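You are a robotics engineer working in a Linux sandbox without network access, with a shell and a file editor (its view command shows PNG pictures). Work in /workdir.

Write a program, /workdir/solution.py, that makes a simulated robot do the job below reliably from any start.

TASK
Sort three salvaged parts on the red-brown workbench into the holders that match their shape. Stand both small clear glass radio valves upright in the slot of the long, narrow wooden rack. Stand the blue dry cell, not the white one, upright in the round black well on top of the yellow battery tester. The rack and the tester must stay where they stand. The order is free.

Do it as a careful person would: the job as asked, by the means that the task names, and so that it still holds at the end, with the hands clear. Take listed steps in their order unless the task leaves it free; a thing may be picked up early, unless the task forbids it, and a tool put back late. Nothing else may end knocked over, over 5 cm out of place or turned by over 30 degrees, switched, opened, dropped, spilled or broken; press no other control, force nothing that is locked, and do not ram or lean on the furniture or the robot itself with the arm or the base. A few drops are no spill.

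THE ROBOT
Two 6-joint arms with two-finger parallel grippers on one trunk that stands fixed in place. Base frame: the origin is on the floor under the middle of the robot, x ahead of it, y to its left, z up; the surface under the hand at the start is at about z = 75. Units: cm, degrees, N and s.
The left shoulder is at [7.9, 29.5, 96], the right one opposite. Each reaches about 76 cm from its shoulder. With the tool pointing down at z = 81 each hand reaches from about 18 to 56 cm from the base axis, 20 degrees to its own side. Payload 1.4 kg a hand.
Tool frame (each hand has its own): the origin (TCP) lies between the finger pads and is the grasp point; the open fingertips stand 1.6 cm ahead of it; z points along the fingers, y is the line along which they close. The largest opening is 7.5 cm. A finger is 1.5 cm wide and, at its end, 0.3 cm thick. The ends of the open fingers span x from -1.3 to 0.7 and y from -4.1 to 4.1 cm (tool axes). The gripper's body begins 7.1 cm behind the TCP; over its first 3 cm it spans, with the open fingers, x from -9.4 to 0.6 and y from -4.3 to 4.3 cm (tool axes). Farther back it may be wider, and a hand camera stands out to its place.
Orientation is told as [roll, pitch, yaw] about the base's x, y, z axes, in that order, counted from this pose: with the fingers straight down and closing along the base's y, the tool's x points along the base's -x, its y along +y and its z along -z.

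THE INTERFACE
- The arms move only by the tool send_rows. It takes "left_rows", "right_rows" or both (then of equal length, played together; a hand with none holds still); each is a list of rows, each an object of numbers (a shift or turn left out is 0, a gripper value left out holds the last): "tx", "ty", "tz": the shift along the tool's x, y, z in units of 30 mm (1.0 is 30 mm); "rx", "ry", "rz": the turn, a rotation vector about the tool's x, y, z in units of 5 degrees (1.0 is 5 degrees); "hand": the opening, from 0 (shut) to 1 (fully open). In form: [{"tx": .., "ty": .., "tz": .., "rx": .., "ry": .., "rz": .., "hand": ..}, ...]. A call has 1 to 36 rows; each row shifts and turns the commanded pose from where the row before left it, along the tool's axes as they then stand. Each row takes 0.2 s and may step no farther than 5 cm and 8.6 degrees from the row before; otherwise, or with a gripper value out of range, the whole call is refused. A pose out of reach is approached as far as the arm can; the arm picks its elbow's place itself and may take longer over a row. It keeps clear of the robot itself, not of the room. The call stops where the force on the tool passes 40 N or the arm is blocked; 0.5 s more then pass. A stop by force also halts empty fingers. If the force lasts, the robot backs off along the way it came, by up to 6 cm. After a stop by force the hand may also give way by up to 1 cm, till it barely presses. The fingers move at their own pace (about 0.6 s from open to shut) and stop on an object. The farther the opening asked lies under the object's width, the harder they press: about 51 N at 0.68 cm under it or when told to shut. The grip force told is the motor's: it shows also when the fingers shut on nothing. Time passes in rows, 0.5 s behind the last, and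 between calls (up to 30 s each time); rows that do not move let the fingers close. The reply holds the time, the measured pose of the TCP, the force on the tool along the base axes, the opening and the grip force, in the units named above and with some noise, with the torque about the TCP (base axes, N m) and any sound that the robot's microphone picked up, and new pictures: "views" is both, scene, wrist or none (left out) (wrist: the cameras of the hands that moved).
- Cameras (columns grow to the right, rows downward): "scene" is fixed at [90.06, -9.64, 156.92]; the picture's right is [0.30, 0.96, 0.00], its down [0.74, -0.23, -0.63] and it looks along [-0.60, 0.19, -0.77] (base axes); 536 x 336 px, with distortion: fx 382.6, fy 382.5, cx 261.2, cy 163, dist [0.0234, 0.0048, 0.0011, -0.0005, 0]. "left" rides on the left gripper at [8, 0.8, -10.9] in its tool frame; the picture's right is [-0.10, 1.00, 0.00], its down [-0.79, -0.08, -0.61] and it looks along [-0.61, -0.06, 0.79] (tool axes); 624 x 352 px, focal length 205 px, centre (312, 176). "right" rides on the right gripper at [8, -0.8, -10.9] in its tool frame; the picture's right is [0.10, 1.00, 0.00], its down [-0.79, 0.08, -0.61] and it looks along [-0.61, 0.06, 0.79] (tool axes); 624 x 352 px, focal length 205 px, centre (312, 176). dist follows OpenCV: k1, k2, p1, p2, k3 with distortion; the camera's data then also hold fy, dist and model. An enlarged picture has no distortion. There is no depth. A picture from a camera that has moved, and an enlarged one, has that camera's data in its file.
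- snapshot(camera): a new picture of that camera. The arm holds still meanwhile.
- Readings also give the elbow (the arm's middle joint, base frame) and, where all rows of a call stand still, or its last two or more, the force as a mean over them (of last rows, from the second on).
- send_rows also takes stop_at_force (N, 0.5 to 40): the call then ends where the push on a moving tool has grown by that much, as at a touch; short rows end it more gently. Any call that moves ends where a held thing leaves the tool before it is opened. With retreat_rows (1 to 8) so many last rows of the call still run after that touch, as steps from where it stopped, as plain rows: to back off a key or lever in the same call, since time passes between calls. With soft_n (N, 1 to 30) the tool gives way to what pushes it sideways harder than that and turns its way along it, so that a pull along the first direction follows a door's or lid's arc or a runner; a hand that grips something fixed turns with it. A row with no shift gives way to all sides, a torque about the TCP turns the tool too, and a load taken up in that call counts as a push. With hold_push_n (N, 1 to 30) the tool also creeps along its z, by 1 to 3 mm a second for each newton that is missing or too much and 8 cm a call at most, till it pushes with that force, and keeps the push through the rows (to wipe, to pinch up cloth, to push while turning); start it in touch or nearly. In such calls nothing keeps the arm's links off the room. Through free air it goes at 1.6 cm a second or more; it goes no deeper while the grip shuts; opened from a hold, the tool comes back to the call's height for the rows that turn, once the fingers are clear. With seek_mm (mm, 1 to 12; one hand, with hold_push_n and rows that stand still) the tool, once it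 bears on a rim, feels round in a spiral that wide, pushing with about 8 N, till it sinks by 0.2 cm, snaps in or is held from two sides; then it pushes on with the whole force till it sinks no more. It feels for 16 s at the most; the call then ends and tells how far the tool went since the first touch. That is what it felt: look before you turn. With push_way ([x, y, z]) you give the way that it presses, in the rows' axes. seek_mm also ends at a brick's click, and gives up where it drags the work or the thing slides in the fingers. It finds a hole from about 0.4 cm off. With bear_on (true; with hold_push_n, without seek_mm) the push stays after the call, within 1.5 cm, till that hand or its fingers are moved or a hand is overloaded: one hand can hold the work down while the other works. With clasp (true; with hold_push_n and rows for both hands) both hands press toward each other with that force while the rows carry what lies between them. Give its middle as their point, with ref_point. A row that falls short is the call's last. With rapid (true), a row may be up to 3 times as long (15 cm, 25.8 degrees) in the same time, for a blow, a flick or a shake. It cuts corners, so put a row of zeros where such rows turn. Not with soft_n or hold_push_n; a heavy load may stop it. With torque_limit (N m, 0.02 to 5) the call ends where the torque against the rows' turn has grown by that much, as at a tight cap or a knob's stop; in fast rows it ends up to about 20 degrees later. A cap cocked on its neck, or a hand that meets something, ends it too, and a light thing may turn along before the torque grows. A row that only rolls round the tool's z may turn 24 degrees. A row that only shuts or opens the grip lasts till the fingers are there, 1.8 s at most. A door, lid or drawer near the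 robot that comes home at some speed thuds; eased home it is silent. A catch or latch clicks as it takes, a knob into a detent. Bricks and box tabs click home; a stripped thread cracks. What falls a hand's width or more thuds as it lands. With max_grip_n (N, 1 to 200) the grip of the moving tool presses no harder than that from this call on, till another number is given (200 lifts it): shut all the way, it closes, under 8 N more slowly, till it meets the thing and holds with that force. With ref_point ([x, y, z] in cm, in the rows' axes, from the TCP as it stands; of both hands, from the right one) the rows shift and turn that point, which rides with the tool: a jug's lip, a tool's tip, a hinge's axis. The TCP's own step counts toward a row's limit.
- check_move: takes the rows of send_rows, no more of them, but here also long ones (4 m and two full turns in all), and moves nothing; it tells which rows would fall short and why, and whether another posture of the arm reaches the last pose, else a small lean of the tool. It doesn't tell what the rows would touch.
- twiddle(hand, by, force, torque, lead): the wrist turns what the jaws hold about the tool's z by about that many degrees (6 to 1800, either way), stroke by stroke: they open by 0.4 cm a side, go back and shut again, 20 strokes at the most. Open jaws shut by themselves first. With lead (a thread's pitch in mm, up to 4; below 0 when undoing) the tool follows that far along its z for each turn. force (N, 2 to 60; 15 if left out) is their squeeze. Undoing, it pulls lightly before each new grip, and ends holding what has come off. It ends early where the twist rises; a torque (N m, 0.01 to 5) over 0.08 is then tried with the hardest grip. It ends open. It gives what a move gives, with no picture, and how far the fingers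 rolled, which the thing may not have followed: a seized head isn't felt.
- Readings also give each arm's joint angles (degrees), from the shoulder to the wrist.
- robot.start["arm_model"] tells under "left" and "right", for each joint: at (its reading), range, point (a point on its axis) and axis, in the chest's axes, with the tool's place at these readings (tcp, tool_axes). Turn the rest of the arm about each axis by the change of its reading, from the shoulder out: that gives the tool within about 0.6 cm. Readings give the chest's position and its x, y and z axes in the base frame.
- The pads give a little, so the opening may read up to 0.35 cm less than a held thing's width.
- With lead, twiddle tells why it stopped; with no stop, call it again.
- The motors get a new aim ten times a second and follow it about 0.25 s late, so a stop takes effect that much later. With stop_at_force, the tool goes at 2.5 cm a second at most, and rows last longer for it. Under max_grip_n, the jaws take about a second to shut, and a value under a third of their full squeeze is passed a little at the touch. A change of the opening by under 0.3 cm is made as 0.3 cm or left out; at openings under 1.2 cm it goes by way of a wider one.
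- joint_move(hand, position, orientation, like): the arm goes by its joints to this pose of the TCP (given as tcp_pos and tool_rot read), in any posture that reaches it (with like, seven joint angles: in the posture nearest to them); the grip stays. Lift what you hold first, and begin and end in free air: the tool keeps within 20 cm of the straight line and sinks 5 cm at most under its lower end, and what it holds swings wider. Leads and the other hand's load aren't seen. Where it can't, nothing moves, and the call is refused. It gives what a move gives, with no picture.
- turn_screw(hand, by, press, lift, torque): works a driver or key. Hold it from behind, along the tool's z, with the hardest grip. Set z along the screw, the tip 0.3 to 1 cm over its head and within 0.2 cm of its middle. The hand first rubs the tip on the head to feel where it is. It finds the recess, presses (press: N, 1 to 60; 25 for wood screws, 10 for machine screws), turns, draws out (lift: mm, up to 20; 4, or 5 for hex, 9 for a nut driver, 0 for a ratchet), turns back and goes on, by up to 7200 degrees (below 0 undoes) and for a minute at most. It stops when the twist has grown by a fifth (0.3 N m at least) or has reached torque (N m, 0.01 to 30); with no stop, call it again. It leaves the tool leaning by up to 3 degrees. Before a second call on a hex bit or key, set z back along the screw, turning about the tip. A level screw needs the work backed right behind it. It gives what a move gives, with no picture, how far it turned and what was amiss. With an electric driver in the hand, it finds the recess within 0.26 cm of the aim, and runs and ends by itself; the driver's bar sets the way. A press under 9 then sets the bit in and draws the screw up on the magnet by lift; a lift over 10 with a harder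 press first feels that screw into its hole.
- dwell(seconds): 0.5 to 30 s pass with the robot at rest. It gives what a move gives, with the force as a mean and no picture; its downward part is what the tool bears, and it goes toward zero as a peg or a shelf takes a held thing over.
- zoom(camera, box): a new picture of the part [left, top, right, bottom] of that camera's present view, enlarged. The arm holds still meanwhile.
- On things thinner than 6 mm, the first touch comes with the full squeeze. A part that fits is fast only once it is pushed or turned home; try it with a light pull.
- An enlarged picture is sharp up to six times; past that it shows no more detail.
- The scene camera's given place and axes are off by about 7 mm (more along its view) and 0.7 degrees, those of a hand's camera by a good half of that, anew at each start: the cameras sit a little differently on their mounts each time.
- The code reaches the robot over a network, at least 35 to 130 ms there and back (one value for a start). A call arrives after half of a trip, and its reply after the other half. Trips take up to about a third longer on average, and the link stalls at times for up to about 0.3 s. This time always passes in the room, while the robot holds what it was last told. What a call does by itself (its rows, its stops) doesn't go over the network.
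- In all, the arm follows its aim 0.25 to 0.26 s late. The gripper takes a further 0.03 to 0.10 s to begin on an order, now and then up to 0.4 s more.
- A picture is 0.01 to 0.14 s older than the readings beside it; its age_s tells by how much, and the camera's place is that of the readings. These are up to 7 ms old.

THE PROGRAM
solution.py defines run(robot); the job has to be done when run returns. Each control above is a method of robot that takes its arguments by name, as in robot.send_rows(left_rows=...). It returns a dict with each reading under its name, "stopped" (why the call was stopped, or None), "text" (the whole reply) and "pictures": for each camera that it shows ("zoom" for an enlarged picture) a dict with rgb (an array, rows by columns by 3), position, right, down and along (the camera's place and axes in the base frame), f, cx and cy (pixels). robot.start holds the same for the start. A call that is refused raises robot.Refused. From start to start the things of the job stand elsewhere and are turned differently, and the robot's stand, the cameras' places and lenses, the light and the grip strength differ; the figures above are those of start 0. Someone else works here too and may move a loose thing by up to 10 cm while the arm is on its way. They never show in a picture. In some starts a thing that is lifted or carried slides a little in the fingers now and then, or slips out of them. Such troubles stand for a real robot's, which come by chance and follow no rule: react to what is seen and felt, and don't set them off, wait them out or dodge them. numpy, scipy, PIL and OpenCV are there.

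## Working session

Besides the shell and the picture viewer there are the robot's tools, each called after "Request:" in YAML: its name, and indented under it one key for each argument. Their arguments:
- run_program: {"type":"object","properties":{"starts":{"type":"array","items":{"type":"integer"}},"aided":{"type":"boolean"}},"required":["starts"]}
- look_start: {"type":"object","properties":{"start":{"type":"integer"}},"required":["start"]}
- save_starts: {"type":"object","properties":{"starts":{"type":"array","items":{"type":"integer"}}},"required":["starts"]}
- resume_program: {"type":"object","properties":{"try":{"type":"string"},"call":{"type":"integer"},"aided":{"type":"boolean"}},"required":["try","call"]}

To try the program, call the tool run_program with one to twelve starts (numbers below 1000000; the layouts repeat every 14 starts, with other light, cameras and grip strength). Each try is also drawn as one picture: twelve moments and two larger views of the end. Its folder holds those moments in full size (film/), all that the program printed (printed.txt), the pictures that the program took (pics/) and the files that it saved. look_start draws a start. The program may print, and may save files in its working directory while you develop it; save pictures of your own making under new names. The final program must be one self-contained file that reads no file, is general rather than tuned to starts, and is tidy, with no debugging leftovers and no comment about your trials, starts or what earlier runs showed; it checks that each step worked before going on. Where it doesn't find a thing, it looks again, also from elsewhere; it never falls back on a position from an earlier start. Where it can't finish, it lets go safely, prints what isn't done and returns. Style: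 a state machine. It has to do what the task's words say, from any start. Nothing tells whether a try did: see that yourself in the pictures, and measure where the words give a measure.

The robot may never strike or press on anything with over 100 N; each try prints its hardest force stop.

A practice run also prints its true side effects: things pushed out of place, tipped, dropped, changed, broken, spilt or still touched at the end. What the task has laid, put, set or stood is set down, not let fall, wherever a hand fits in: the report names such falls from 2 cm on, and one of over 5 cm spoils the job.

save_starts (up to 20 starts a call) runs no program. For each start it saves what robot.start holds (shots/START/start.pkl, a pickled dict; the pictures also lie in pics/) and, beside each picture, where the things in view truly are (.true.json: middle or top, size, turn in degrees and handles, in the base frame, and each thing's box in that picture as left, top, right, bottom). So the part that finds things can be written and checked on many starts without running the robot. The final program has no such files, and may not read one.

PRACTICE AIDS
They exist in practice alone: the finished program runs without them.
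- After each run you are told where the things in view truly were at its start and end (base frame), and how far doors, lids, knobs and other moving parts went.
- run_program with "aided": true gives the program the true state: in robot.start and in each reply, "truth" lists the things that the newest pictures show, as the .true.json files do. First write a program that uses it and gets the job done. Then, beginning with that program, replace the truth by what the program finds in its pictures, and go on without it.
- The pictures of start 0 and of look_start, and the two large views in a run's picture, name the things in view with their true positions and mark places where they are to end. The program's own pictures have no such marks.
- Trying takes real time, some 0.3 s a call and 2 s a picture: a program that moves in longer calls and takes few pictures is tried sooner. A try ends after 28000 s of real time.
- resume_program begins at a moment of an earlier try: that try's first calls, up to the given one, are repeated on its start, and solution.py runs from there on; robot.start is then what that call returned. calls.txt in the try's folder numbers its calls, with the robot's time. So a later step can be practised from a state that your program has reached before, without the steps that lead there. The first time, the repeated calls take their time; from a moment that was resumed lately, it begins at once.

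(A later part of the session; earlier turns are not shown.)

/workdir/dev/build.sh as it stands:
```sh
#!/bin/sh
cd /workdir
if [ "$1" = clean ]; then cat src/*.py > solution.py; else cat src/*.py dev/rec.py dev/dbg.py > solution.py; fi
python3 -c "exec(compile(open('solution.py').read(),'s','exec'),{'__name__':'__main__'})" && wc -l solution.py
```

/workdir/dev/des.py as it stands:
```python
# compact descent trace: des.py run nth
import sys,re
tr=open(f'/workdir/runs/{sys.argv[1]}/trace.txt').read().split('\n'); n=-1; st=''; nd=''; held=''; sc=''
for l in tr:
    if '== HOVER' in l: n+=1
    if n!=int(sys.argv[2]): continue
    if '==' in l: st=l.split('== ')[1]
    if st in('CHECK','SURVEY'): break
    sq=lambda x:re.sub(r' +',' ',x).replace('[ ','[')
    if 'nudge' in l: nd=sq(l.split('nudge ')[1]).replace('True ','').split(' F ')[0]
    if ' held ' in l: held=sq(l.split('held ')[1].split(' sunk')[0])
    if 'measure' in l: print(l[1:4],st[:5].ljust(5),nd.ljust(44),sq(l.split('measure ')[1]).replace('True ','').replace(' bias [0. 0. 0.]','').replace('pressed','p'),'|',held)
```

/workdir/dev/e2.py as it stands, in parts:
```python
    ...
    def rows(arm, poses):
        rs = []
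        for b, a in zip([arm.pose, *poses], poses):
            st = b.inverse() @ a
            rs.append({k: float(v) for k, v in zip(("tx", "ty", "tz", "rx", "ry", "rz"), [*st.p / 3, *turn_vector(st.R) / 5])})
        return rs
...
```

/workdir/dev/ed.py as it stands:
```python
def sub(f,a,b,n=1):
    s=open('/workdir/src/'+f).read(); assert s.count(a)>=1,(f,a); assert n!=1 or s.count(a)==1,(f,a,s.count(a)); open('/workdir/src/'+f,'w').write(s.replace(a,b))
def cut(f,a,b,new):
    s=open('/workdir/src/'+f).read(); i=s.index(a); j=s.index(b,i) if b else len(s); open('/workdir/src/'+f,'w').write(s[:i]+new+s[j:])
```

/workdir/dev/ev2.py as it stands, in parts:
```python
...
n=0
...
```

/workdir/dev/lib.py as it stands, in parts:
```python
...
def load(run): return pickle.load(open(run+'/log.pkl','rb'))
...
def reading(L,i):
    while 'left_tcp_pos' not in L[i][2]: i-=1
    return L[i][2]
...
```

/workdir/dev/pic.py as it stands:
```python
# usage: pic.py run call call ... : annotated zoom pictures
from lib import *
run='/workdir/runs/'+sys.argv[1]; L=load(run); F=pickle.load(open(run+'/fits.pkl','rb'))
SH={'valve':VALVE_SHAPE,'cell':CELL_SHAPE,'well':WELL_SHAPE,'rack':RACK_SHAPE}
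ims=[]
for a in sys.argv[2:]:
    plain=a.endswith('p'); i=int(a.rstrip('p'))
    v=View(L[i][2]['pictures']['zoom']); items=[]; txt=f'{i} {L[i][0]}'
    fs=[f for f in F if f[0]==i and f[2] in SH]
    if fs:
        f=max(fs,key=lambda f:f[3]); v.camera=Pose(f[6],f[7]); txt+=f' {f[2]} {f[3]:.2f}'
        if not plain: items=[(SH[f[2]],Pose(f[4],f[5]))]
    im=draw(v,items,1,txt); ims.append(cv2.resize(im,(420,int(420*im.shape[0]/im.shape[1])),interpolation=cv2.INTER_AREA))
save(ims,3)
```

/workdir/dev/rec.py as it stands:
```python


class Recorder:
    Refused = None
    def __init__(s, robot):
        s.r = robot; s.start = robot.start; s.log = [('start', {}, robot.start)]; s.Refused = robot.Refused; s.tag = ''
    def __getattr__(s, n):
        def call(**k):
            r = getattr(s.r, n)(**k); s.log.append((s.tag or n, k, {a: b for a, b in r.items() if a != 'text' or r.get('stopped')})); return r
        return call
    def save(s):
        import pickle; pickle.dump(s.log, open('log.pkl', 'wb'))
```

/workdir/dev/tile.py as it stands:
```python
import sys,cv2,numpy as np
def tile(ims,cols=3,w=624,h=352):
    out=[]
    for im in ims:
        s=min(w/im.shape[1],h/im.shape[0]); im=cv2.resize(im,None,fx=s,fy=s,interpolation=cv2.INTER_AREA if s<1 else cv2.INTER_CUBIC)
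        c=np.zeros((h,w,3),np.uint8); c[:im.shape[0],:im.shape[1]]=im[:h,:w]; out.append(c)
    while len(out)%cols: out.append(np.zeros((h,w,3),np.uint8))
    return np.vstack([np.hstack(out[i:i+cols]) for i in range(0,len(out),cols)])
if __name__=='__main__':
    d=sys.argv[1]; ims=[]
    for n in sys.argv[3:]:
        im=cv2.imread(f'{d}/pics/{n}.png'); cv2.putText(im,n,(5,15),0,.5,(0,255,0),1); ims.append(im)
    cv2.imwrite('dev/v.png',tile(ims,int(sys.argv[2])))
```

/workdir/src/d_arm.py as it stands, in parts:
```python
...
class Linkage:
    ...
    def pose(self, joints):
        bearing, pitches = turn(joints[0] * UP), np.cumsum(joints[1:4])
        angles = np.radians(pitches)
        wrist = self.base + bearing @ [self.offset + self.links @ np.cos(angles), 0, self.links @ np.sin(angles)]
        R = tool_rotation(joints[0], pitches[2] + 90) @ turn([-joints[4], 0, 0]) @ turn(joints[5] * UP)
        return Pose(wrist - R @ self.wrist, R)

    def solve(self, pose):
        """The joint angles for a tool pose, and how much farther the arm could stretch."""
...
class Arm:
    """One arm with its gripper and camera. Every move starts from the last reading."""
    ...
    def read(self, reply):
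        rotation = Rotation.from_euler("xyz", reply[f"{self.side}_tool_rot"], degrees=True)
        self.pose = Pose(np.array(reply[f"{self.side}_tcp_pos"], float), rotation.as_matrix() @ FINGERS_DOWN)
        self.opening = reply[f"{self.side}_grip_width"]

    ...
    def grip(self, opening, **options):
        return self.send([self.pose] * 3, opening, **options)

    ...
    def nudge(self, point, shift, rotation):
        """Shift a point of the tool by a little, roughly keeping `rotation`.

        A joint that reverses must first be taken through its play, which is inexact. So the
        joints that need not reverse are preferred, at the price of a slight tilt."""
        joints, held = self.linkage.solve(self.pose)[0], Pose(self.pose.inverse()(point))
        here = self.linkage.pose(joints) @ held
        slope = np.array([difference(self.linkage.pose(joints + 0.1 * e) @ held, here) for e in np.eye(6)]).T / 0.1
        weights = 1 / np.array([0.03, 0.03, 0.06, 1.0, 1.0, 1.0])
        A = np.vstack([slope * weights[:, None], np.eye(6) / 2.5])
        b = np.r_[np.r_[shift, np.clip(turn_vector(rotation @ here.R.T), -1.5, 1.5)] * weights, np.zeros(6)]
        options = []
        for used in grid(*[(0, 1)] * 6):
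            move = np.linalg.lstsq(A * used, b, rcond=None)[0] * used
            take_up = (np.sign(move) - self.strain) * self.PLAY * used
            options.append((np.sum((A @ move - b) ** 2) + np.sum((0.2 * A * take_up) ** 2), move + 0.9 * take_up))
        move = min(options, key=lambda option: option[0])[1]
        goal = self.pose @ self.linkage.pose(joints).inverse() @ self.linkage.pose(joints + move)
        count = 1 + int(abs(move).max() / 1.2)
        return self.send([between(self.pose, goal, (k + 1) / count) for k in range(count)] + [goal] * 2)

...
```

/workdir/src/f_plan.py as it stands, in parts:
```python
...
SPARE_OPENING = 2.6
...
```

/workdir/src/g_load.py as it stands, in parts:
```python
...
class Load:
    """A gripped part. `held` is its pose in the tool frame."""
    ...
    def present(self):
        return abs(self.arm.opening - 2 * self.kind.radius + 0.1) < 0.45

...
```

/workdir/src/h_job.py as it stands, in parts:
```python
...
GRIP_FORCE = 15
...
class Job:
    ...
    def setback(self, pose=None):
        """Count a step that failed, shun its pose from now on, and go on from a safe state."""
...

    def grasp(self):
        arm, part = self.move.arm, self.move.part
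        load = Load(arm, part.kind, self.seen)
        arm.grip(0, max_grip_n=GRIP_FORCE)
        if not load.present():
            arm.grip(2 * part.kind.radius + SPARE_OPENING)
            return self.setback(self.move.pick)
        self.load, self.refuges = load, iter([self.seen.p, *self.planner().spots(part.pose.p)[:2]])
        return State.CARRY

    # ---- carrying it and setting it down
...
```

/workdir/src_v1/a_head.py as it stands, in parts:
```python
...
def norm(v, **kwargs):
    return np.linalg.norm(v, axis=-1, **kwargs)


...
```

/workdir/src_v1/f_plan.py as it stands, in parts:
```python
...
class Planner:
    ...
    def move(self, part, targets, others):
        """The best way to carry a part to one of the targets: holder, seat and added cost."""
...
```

View /workdir/dev/v.png

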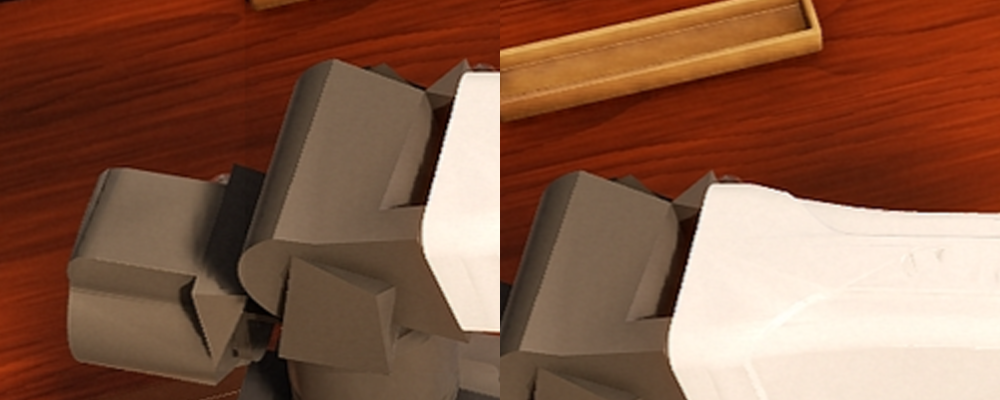

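```bash
cd /workdir/dev; cat > t42.py <<'E'
from lib import *
class Fake:
    def __init__(s,st): s.start=st
for run in sorted(glob.glob('/workdir/runs/017_*')+glob.glob('/workdir/runs/020_*')):
    if not os.path.exists(run+'/log.pkl'): continue
    L=load(run); out=[]
    for i,(tag,k,r) in enumerate(L):
        if tag in('GRASP','RELEASE') and any(x.endswith('_rows') for x in k):
            side='left' if 'left_rows' in k else 'right'; rows=k[side+'_rows']
            if 'hand' not in rows[0]: continue
            arm=Arm(Fake(L[0][2]),side); arm.read(reading(L,i-1)); p0=arm.pose; arm.read(r)
            out.append(f"{tag[0]} sl{arm.linkage.solve(p0)[1]:.0f} dz{arm.pose.p[2]-p0.p[2]:.2f}")
    print(run[-7:],' | '.join(out))
E
python3 t42.py; python3 des.py 020_start60 2 | tail -12 | cut -c1-120;  python3 pic.py 020_start60 182 186p 189
```

```text
start39 G sl13 dz-0.09 | R sl6 dz-0.08 | G sl8 dz-0.35 | R sl16 dz-0.07 | G sl4 dz0.10 | R sl7 dz-0.26
start40 G sl25 dz0.00 | G sl24 dz-0.05 | R sl7 dz-0.16 | G sl8 dz0.07 | R sl5 dz-0.09 | G sl2 dz-0.01 | R sl5 dz-0.01
start41 G sl20 dz-0.06 | R sl8 dz-0.01 | G sl12 dz-0.01 | R sl12 dz-0.12 | G sl4 dz-0.09 | R sl5 dz0.01
start42 G sl22 dz-0.05 | R sl6 dz0.02 | G sl13 dz-0.01 | R sl6 dz-0.01 | G sl21 dz-0.04 | R sl15 dz0.02
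start43 G sl17 dz-0.02 | R sl7 dz-0.01 | G sl22 dz-0.11 | R sl9 dz0.00 | G sl25 dz-0.02 | R sl5 dz-0.18
start44 G sl18 dz-0.05 | R sl9 dz-0.09 | G sl15 dz-0.09 | R sl9 dz-0.03 | G sl25 dz-0.16 | R sl18 dz-0.04
start45 G sl17 dz-0.13 | R sl7 dz-0.12 | G sl19 dz-0.09 | R sl10 dz-0.01 | G sl18 dz-0.17 | R sl5 dz0.01
start46 G sl25 dz0.01 | R sl8 dz-0.02 | G sl21 dz-0.14 | R sl9 dz-0.02 | G sl2 dz-0.09 | R sl7 dz0.06
start47 G sl18 dz-0.01 | R sl8 dz0.01 | G sl25 dz-0.02 | R sl9 dz-0.25 | G sl18 dz-0.16 | R sl6 dz0.05
start48 G sl6 dz-0.03 | R sl6 dz-0.17 | G sl16 dz-0.21 | R sl16 dz-0.20 | G sl20 dz-0.11 | R sl4 dz0.06
start49 G sl19 dz-0.01 | R sl8 dz-0.02 | G sl17 dz-0.16 | R sl7 dz0.00 | G sl22 dz-0.08 | R sl19 dz-0.13
start51 G sl25 dz-0.06 | R sl19 dz0.00 | G sl12 dz-0.24 | R sl11 dz0.05 | G sl6 dz-0.18 | R sl10 dz-0.19 | G sl12 dz0.06 | R sl5 dz0.06
start60 G sl24 dz0.00 | R sl7 dz-0.20 | G sl22 dz-0.14 | R sl9 dz0.03 | G sl1 dz-1.21 | R sl5 dz0.14
start61 G sl18 dz-0.14 | R sl7 dz-0.02 | G sl25 dz-0.07 | R sl9 dz-0.03 | G sl18 dz-0.02 | R sl5 dz-0.05
start62 G sl6 dz0.08 | R sl5 dz-0.21 | G sl13 dz-0.02 | R sl15 dz0.02 | G sl21 dz0.16 | R sl6 dz-0.01
start63 G sl15 dz-0.08 | R sl7 dz-0.06 | G sl21 dz-0.12 | R sl8 dz0.00 | G sl22 dz-0.09 | R sl18 dz-0.01
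200 ALIGN [0.04 0.07 -1. ] got [-0.2 0.19 -1.16]       h 3.20 miss [0. 0.14] p 0 | [1.13 0.01 1.74] dtilt 2.41
203 ALIGN [0.17 -0.06 -0.99] got [-0.11 0.05 -1.27]    h 1.96 miss [0. 0.18] p 0 | [1.13 0. 1.74] dtilt 2.51
206 ALIGN [0.2 -0.09 -0.99] got [0.18 -0.11 -0.97]     h 1.03 miss [0. -0.09] p 0 | [1.12 0. 1.76] dtilt 2.53
209 ALIGN [-0.01 0.08 -0.63] got [0.04 0.11 -0.63]     h 0.42 miss [0. -0.12] p 0 | [1.12 0. 1.76] dtilt 2.50
212 SINK  [-0.03 0.11 -0.72] got [0.19 0.03 -0.33]     h 0.11 miss [0. -0.4] p 0.33 | [1.1 0.01 1.79] dtilt 2.36
215 BACK_ [-0.06 -0.02 0.72] got [-0.04 0.18 0.5 ]     h 0.64 miss [0. -0.29] p 0.00 | [1.09 -0. 1.79] dtilt 2.23
218 ALIGN [-0.21 0.21 -0.01] got [-0.32 0.17 -0.24]    h 0.46 miss [0. 0.03] p 0.00 | [1.11 0.01 1.78] dtilt 2.36
221 SINK  [0.08 0.01 -0.76] got [0.07 0.01 -0.43]      h 0.06 miss [0. -0.08] p 0.28 | [1.09 0.01 1.79] dtilt 2.28
224 SINK  [0.03 0.01 -0.4 ] got [-0.14 0.08 -0.63]     h -0.51 miss [0. 0.01] p 0.03 | [1.06 0.01 1.81] dtilt 2.12
227 SINK  [0.04 0.02 -0.55] got [0.18 -0.01 -0.39]     h -0.87 miss [0.02 -0.21] p 0.14 | [1.04 0. 1.83] dtilt 1.99
230 SINK  [0.03 0.01 -0.35] got [-0.03 0.06 -0.06]     h -0.87 miss [0.02 -0.23] p 0.41 | [1.03 -0.01 1.84] dtilt 1.94
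233 SINK  [0.03 0.01 -0.35] got [0.03 0.01 -0. ]       h -0.84 miss [0.07 -0.28] p 0.71 | [1.03 -0.01 1.84] dtilt 1.97
```

View /workdir/dev/v.png

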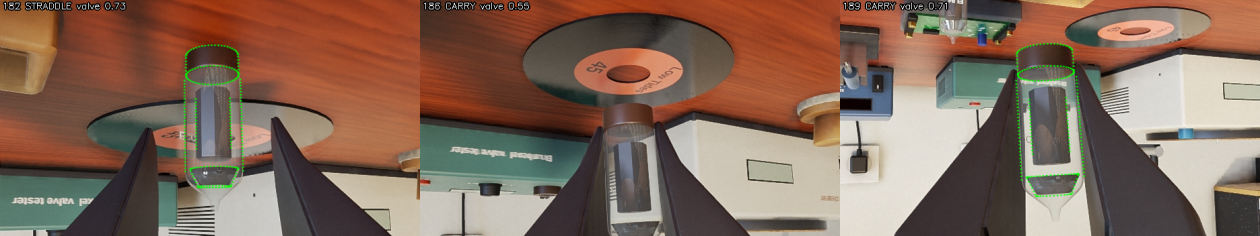

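```bash
cd /workdir/dev; python3 - <<'E'
from ed import *
sub('d_arm.py','A = np.vstack([slope * weights[:, None], np.eye(6) / 2.5])','A = np.vstack([slope * weights[:, None], np.eye(6) / (2.5 + 2 * norm(shift) ** 2)])')
cut('h_job.py','    def grasp(self):','        self.load, self.refuges','''    def grasp(self):
        """Close the fingers; let go again if they missed, or if the hand sagged down the part."""
        arm, part = self.move.arm, self.move.part
        height = arm.pose.p[2]
        arm.grip(0, max_grip_n=GRIP_FORCE)
        load = Load(arm, part.kind, self.seen)
        if not load.present() or arm.pose.p[2] < height - 0.7:
            arm.grip(2 * part.kind.radius + SPARE_OPENING)
            return self.setback(self.move.pick)
''')
E
cd ..; dev/build.sh; rm -f runs/017*/log.pkl runs/020*/log.pkl
```

```text
1429 solution.py
```

Request:
run_program:
  starts: [60,74,88,68,82]

```text
start 60: the program ran to its end; ended at 241 s after 207 calls; force stops 0; side effects: none; picture: runs/021_start60/film.png
truly, at the start (base frame, cm): preamp valve middle [71.3, 16.6, 77.7], turned 28.0 degrees; valve rack top [60.8, 5.7, 75.5], turned 45.0 degrees; output valve middle [46.6, 17.8, 77.7], turned -124.0 degrees; dry cell middle [41.7, -13.1, 77.4], turned 148.0 degrees; battery tester well top [53.5, -13.2, 78.0], turned -135.0 degrees; watch head middle [36.8, -28.4, 75.9], turned -124.0 degrees; battery tester test button middle [51.1, -15.7, 78.3], slid to -0.0 (shut 0.0, open 0.2); dry cell middle [47.4, -26.1, 77.4], turned -15.0 degrees; watch head middle [31.1, -34.1, 75.9], turned -135.0 degrees; battery tester middle [54.5, -16.2, 77.3], turned -135.0 degrees; watch bracelet middle [39.6, -37.1, 75.8], turned -47.0 degrees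; watch head middle [25.5, -39.7, 75.9], turned -124.0 degrees; watch tray middle [30.8, -40.6, 75.6], turned -135.0 degrees; cherry bench middle drawer middle [43.6, -4.7, 64.2], slid to 0.0 (shut 0.0, open 32.0); watch bracelet middle [30.4, -46.3, 75.8], turned -47.0 degrees; watch head middle [19.8, -45.4, 75.9], turned -145.0 degrees
truly, at the end (base frame, cm): preamp valve middle [64.8, 9.4, 78.2], turned 20.0 degrees; valve rack top [60.8, 5.7, 75.5], turned 45.0 degrees; output valve middle [59.2, 3.9, 78.2], turned -133.0 degrees; dry cell middle [53.7, -13.2, 80.4], turned 141.0 degrees; battery tester well top [53.5, -13.2, 78.0], turned -135.0 degrees; watch head middle [25.5, -39.7, 75.9], turned -124.0 degrees; watch head middle [31.1, -34.1, 75.9], turned -135.0 degrees; watch tray middle [30.8, -40.6, 75.6], turned -135.0 degrees; watch bracelet middle [30.4, -46.3, 75.8], turned -47.0 degrees; watch head middle [19.8, -45.4, 75.9], turned -145.0 degrees; watch bracelet middle [39.6, -37.1, 75.8], turned -47.0 degrees; watch head middle [36.8, -28.4, 75.9], turned -124.0 degrees; cross screwdriver middle [48.1, -45.2, 76.5], turned 50.0 degrees; dry cell middle [47.4, -26.1, 77.4], turned -15.0 degrees; timegrapher start button middle [29.2, -63.1, 77.8], slid to -0.0 (shut 0.0, open 0.2); camera battery middle [10.6, -57.3, 76.0], turned -115.0 degrees
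truly, parts that move: battery tester test button slides from 0 (shut) to 2 (open) mm: -0 at the start, -0 to -0 on the way, -0 at the end; cherry bench middle drawer slides from 0 (shut) to 320 (open) mm: 0 at the start, 0 to 0 on the way, 0 at the end; timegrapher lift angle knob turns from 0 (shut) to 180 (open) degrees: 90 at the start, 90 to 90 on the way, 90 at the end; timegrapher start button slides from 0 (shut) to 2 (open) mm: -0 at the start, -0 to -0 on the way, -0 at the end; cherry bench left drawer slides from 0 (shut) to 320 (open) mm: 0 at the start, 0 to 0 on the way, 0 at the end
 SAGhRC SAGhRC SAGhRC SF 208

start 74: the program ran to its end; ended at 247 s after 214 calls; force stops 0; side effects: none; picture: runs/021_start74/film.png
truly, at the start (base frame, cm): preamp valve middle [71.3, 16.6, 77.7], turned 28.0 degrees; valve rack top [60.8, 5.7, 75.5], turned 45.0 degrees; output valve middle [46.6, 17.7, 77.7], turned -124.0 degrees; dry cell middle [41.7, -13.2, 77.4], turned 148.0 degrees; battery tester well top [53.5, -13.2, 78.0], turned -135.0 degrees; battery tester test button middle [51.1, -15.7, 78.3], slid to -0.0 (shut 0.0, open 0.2); watch head middle [36.8, -28.4, 75.9], turned -124.0 degrees; dry cell middle [47.4, -26.2, 77.4], turned -15.0 degrees; battery tester middle [54.4, -16.3, 77.3], turned -135.0 degrees; watch head middle [31.1, -34.1, 75.9], turned -135.0 degrees; watch bracelet middle [39.5, -37.2, 75.8], turned -47.0 degrees; cherry bench middle drawer middle [43.6, -4.7, 64.2], slid to 0.0 (shut 0.0, open 32.0); watch head middle [25.5, -39.7, 75.9], turned -124.0 degrees; watch tray middle [30.8, -40.7, 75.6], turned -135.0 degrees; valve rack middle [60.8, 5.7, 75.9], turned 45.0 degrees; watch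 bracelet middle [30.3, -46.4, 75.8], turned -47.0 degrees
truly, at the end (base frame, cm): preamp valve middle [64.6, 9.2, 78.2], turned 20.0 degrees; valve rack top [60.8, 5.7, 75.5], turned 45.0 degrees; output valve middle [59.1, 3.8, 78.2], turned -133.0 degrees; dry cell middle [53.6, -13.2, 80.4], turned 142.0 degrees; battery tester well top [53.5, -13.2, 78.0], turned -135.0 degrees; watch head middle [25.5, -39.7, 75.9], turned -124.0 degrees; watch head middle [31.1, -34.1, 75.9], turned -135.0 degrees; watch tray middle [30.8, -40.7, 75.6], turned -135.0 degrees; watch bracelet middle [30.3, -46.4, 75.8], turned -47.0 degrees; watch head middle [19.8, -45.4, 75.9], turned -145.0 degrees; watch bracelet middle [39.5, -37.2, 75.8], turned -47.0 degrees; watch head middle [36.8, -28.4, 75.9], turned -124.0 degrees; cross screwdriver middle [48.1, -45.3, 76.5], turned 50.0 degrees; dry cell middle [47.4, -26.2, 77.4], turned -15.0 degrees; timegrapher start button middle [29.2, -63.1, 77.8], slid to -0.0 (shut 0.0, open 0.2); camera battery middle [10.6, -57.3, 76.0], turned -115.0 degrees
truly, parts that move: battery tester test button slides from 0 (shut) to 2 (open) mm: -0 at the start, -0 to -0 on the way, -0 at the end; cherry bench middle drawer slides from 0 (shut) to 320 (open) mm: 0 at the start, 0 to 0 on the way, 0 at the end; timegrapher lift angle knob turns from 0 (shut) to 180 (open) degrees: 90 at the start, 90 to 90 on the way, 90 at the end; timegrapher start button slides from 0 (shut) to 2 (open) mm: -0 at the start, -0 to -0 on the way, -0 at the end
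 SAGhRC SAGhbRC SAGhRC SF 215

start 88: the program ran to its end; ended at 244 s after 211 calls; force stops 0; side effects: none; picture: runs/021_start88/film.png
truly, at the start (base frame, cm): preamp valve middle [71.3, 16.6, 77.7], turned 28.0 degrees; valve rack top [60.8, 5.7, 75.5], turned 45.0 degrees; output valve middle [46.6, 17.8, 77.7], turned -124.0 degrees; dry cell middle [41.7, -13.1, 77.4], turned 148.0 degrees; battery tester well top [53.5, -13.2, 78.0], turned -135.0 degrees; battery tester test button middle [51.1, -15.7, 78.3], slid to -0.0 (shut 0.0, open 0.2); watch head middle [36.8, -28.4, 75.9], turned -124.0 degrees; dry cell middle [47.4, -26.1, 77.4], turned -15.0 degrees; battery tester middle [54.5, -16.2, 77.3], turned -135.0 degrees; watch head middle [31.1, -34.1, 75.9], turned -135.0 degrees; cherry bench middle drawer middle [43.6, -4.7, 64.2], slid to 0.0 (shut 0.0, open 32.0); watch bracelet middle [39.6, -37.1, 75.8], turned -47.0 degrees; watch head middle [25.5, -39.7, 75.9], turned -124.0 degrees; watch tray middle [30.8, -40.6, 75.6], turned -135.0 degrees; valve rack middle [60.8, 5.7, 75.9], turned 45.0 degrees; watch bracelet middle [30.4, -46.3, 75.8], turned -47.0 degrees
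truly, at the end (base frame, cm): preamp valve middle [64.3, 9.0, 78.2], turned 18.0 degrees; valve rack top [60.8, 5.7, 75.5], turned 45.0 degrees; output valve middle [58.9, 3.6, 78.2], turned -134.0 degrees; dry cell middle [53.7, -13.1, 80.4], turned 141.0 degrees; battery tester well top [53.5, -13.2, 78.0], turned -135.0 degrees; watch head middle [25.5, -39.7, 75.9], turned -124.0 degrees; watch head middle [31.1, -34.1, 75.9], turned -135.0 degrees; watch tray middle [30.8, -40.6, 75.6], turned -135.0 degrees; watch bracelet middle [30.4, -46.3, 75.8], turned -47.0 degrees; watch head middle [19.8, -45.4, 75.9], turned -145.0 degrees; watch bracelet middle [39.6, -37.1, 75.8], turned -47.0 degrees; watch head middle [36.8, -28.4, 75.9], turned -124.0 degrees; cross screwdriver middle [48.1, -45.2, 76.5], turned 50.0 degrees; dry cell middle [47.4, -26.1, 77.4], turned -15.0 degrees; timegrapher start button middle [29.2, -63.1, 77.8], slid to -0.0 (shut 0.0, open 0.2); camera battery middle [10.6, -57.3, 76.0], turned -115.0 degrees
truly, parts that move: battery tester test button slides from 0 (shut) to 2 (open) mm: -0 at the start, -0 to -0 on the way, -0 at the end; cherry bench middle drawer slides from 0 (shut) to 320 (open) mm: 0 at the start, 0 to 0 on the way, 0 at the end; ultrasonic cleaner start button slides from 0 (shut) to 2 (open) mm: -0 at the start, -0 to -0 on the way, -0 at the end; demagnetiser button slides from 0 (shut) to 2 (open) mm: -0 at the start, -0 to -0 on the way, -0 at the end; timegrapher start button slides from 0 (shut) to 2 (open) mm: -0 at the start, -0 to -0 on the way, -0 at the end; record cleaner fluid pump slides from 0 (shut) to 8 (open) mm: -0 at the start, -0 to -0 on the way, -0 at the end; cherry bench left drawer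 slides from 0 (shut) to 320 (open) mm: 0 at the start, 0 to 0 on the way, 0 at the end
 SAGhRC SAGhRC SAGhRC SF 212

start 68: the program ran to its end; ended at 271 s after 213 calls; force stops 0; side effects: none; picture: runs/021_start68/film.png
truly, at the start (base frame, cm): preamp valve middle [71.6, 13.8, 77.7], turned -67.0 degrees; valve rack top [64.3, 2.1, 75.5], turned 45.0 degrees; output valve middle [48.6, 6.9, 77.7], turned 96.0 degrees; dry cell middle [33.3, -7.1, 77.4], turned -135.0 degrees; battery tester well top [57.1, -16.7, 78.0], turned -135.0 degrees; watch head middle [40.3, -31.9, 75.9], turned -124.0 degrees; battery tester test button middle [54.6, -19.2, 78.3], slid to -0.0 (shut 0.0, open 0.2); watch head middle [34.7, -37.6, 75.9], turned -135.0 degrees; dry cell middle [50.9, -29.7, 77.4], turned -15.0 degrees; battery tester middle [58.0, -19.8, 77.3], turned -135.0 degrees; watch head middle [29.0, -43.3, 75.9], turned -124.0 degrees; cherry bench middle drawer middle [47.2, -8.3, 64.2], slid to 0.0 (shut 0.0, open 32.0); watch bracelet middle [43.1, -40.7, 75.8], turned -47.0 degrees; watch tray middle [34.3, -44.2, 75.6], turned -135.0 degrees; valve rack middle [64.3, 2.1, 75.9], turned 45.0 degrees
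truly, at the end (base frame, cm): preamp valve middle [65.5, 2.7, 78.2], turned -78.0 degrees; valve rack top [64.3, 2.1, 75.5], turned 45.0 degrees; output valve middle [60.7, -1.6, 78.2], turned 90.0 degrees; dry cell middle [57.3, -16.7, 80.4], turned -159.0 degrees; battery tester well top [57.1, -16.7, 78.0], turned -135.0 degrees; watch head middle [29.0, -43.3, 75.9], turned -124.0 degrees; watch head middle [34.7, -37.6, 75.9], turned -135.0 degrees; watch tray middle [34.3, -44.2, 75.6], turned -135.0 degrees; watch head middle [23.4, -48.9, 75.9], turned -145.0 degrees; watch head middle [40.3, -31.9, 75.9], turned -124.0 degrees; watch bracelet middle [33.9, -49.9, 75.8], turned -47.0 degrees; watch bracelet middle [43.1, -40.7, 75.8], turned -47.0 degrees; dry cell middle [50.9, -29.7, 77.4], turned -15.0 degrees; cross screwdriver middle [51.6, -48.8, 76.5], turned 50.0 degrees; camera battery middle [14.2, -60.8, 76.0], turned -115.0 degrees; timegrapher start button middle [32.8, -66.7, 77.8], slid to -0.0 (shut 0.0, open 0.2)
truly, parts that move: battery tester test button slides from 0 (shut) to 2 (open) mm: -0 at the start, -0 to -0 on the way, -0 at the end; cherry bench middle drawer slides from 0 (shut) to 320 (open) mm: 0 at the start, 0 to 0 on the way, 0 at the end; timegrapher start button slides from 0 (shut) to 2 (open) mm: -0 at the start, -0 to -0 on the way, -0 at the end; cherry bench left drawer slides from 0 (shut) to 320 (open) mm: 0 at the start, 0 to 0 on the way, 0 at the end
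 SAGhRC SAGhRC SAGhbRC SF 214

start 82: the program ran to its end; ended at 255 s after 228 calls; force stops 0; side effects: none; picture: runs/021_start82/film.png
truly, at the start (base frame, cm): preamp valve middle [71.6, 13.8, 77.7], turned -67.0 degrees; valve rack top [64.3, 2.1, 75.5], turned 45.0 degrees; output valve middle [48.6, 6.9, 77.7], turned 96.0 degrees; dry cell middle [33.3, -7.1, 77.4], turned -135.0 degrees; battery tester well top [57.1, -16.8, 78.0], turned -135.0 degrees; watch head middle [40.3, -32.0, 75.9], turned -124.0 degrees; battery tester test button middle [54.6, -19.2, 78.3], slid to -0.0 (shut 0.0, open 0.2); dry cell middle [50.9, -29.7, 77.4], turned -15.0 degrees; watch head middle [34.6, -37.6, 75.9], turned -135.0 degrees; battery tester middle [58.0, -19.8, 77.3], turned -135.0 degrees; cherry bench middle drawer middle [47.2, -8.3, 64.2], slid to 0.0 (shut 0.0, open 32.0); watch bracelet middle [43.1, -40.7, 75.8], turned -47.0 degrees; watch head middle [29.0, -43.3, 75.9], turned -124.0 degrees; watch tray middle [34.3, -44.2, 75.6], turned -135.0 degrees; valve rack middle [64.3, 2.1, 75.9], turned 45.0 degrees; watch bracelet middle [33.9, -49.9, 75.8], turned -47.0 degrees
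truly, at the end (base frame, cm): preamp valve middle [65.4, 2.8, 78.2], turned -77.0 degrees; valve rack top [64.3, 2.1, 75.5], turned 45.0 degrees; output valve middle [60.6, -1.8, 78.2], turned 84.0 degrees; dry cell middle [57.2, -16.7, 80.4], turned -158.0 degrees; battery tester well top [57.1, -16.8, 78.0], turned -135.0 degrees; watch head middle [29.0, -43.3, 75.9], turned -124.0 degrees; watch head middle [34.6, -37.6, 75.9], turned -135.0 degrees; watch tray middle [34.3, -44.2, 75.6], turned -135.0 degrees; watch head middle [23.3, -48.9, 75.9], turned -145.0 degrees; watch head middle [40.3, -32.0, 75.9], turned -124.0 degrees; watch bracelet middle [33.9, -49.9, 75.8], turned -47.0 degrees; watch bracelet middle [43.1, -40.7, 75.8], turned -47.0 degrees; dry cell middle [50.9, -29.7, 77.4], turned -15.0 degrees; cross screwdriver middle [51.6, -48.8, 76.5], turned 50.0 degrees; camera battery middle [14.1, -60.8, 76.0], turned -115.0 degrees; timegrapher start button middle [32.7, -66.7, 77.8], slid to -0.0 (shut 0.0, open 0.2)
truly, parts that move: battery tester test button slides from 0 (shut) to 2 (open) mm: -0 at the start, -0 to -0 on the way, -0 at the end; cherry bench middle drawer slides from 0 (shut) to 320 (open) mm: 0 at the start, 0 to 0 on the way, 0 at the end; ultrasonic cleaner start button slides from 0 (shut) to 2 (open) mm: -0 at the start, -0 to -0 on the way, -0 at the end; record cleaner fluid pump slides from 0 (shut) to 8 (open) mm: -0 at the start, -0 to -0 on the way, -0 at the end; cherry bench left drawer slides from 0 (shut) to 320 (open) mm: 0 at the start, 0 to 0 on the way, 0 at the end; timegrapher start button slides from 0 (shut) to 2 (open) mm: -0 at the start, -0 to -0 on the way, -0 at the end
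 SAGhRC SAGhRC SAGhRC SF 229
```

```bash
cd /workdir/dev; sed -i 's/017_\*/021_*/' t42.py; python3 t42.py; python3 ev2.py '021_*'; cd ..; dev/build.sh clean; awk 'length>120{print FNR": too long"}' solution.py; python3 -m pyflakes solution.py 2>&1 | head; grep -n -i -E "open\(|pickle|truth|trial|start [0-9]|debug|TODO|time\.|import " solution.py; grep -n "print(" solution.py; python3 - <<'E'
import ast,re
s=open('/workdir/solution.py').read(); t=ast.parse(s)
names=[n.name for n in ast.walk(t) if isinstance(n,(ast.FunctionDef,ast.ClassDef))]+[x.id for n in ast.walk(t) if isinstance(n,ast.Assign) for x in n.targets if isinstance(x,ast.Name) and x.id.isupper()]
print('used once:',[n for n in set(names) if len(re.findall(r'\b'+n+r'\b',s))<2])
E
```

```text
start60 G sl24 dz-0.07 | R sl7 dz-0.01 | G sl22 dz-0.11 | R sl10 dz-0.14 | G sl3 dz-0.02 | R sl7 dz-0.01
start68 G sl27 dz-0.14 | R sl10 dz-0.04 | G sl11 dz-0.20 | R sl7 dz-0.08 | G sl0 dz-0.35 | R sl3 dz0.00
start74 G sl24 dz-0.02 | R sl7 dz-0.22 | G sl22 dz-0.14 | R sl9 dz0.00 | G sl3 dz-0.32 | R sl7 dz0.02
start82 G sl27 dz-0.16 | R sl10 dz-0.06 | G sl12 dz-0.01 | R sl7 dz-0.08 | G sl1 dz-0.45 | R sl3 dz-0.06
start88 G sl23 dz-0.04 | R sl6 dz0.00 | G sl22 dz-0.18 | R sl10 dz-0.06 | G sl1 dz-0.01 | R sl7 dz0.03
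5 runs
1358 solution.py
python3.13: No module named pyflakes
7:from dataclasses import dataclass, field
8:from enum import Enum, auto
9:from itertools import product
11:import cv2
12:import numpy as np
13:from scipy.spatial.transform import Rotation
1079:                print(f"The robot refused a step in {state.name}: {refusal}")
1083:                print(f"Not done: {self.undone(kind)} x {kind.name} not seen standing in the {holder.name}.")
used once: ['back_off', 'check', 'search', '__call__', 'put_back', 'sink', 'approach', 'align', '__matmul__', 'straddle', 'survey', 'finish', 'plan', 'release']
```

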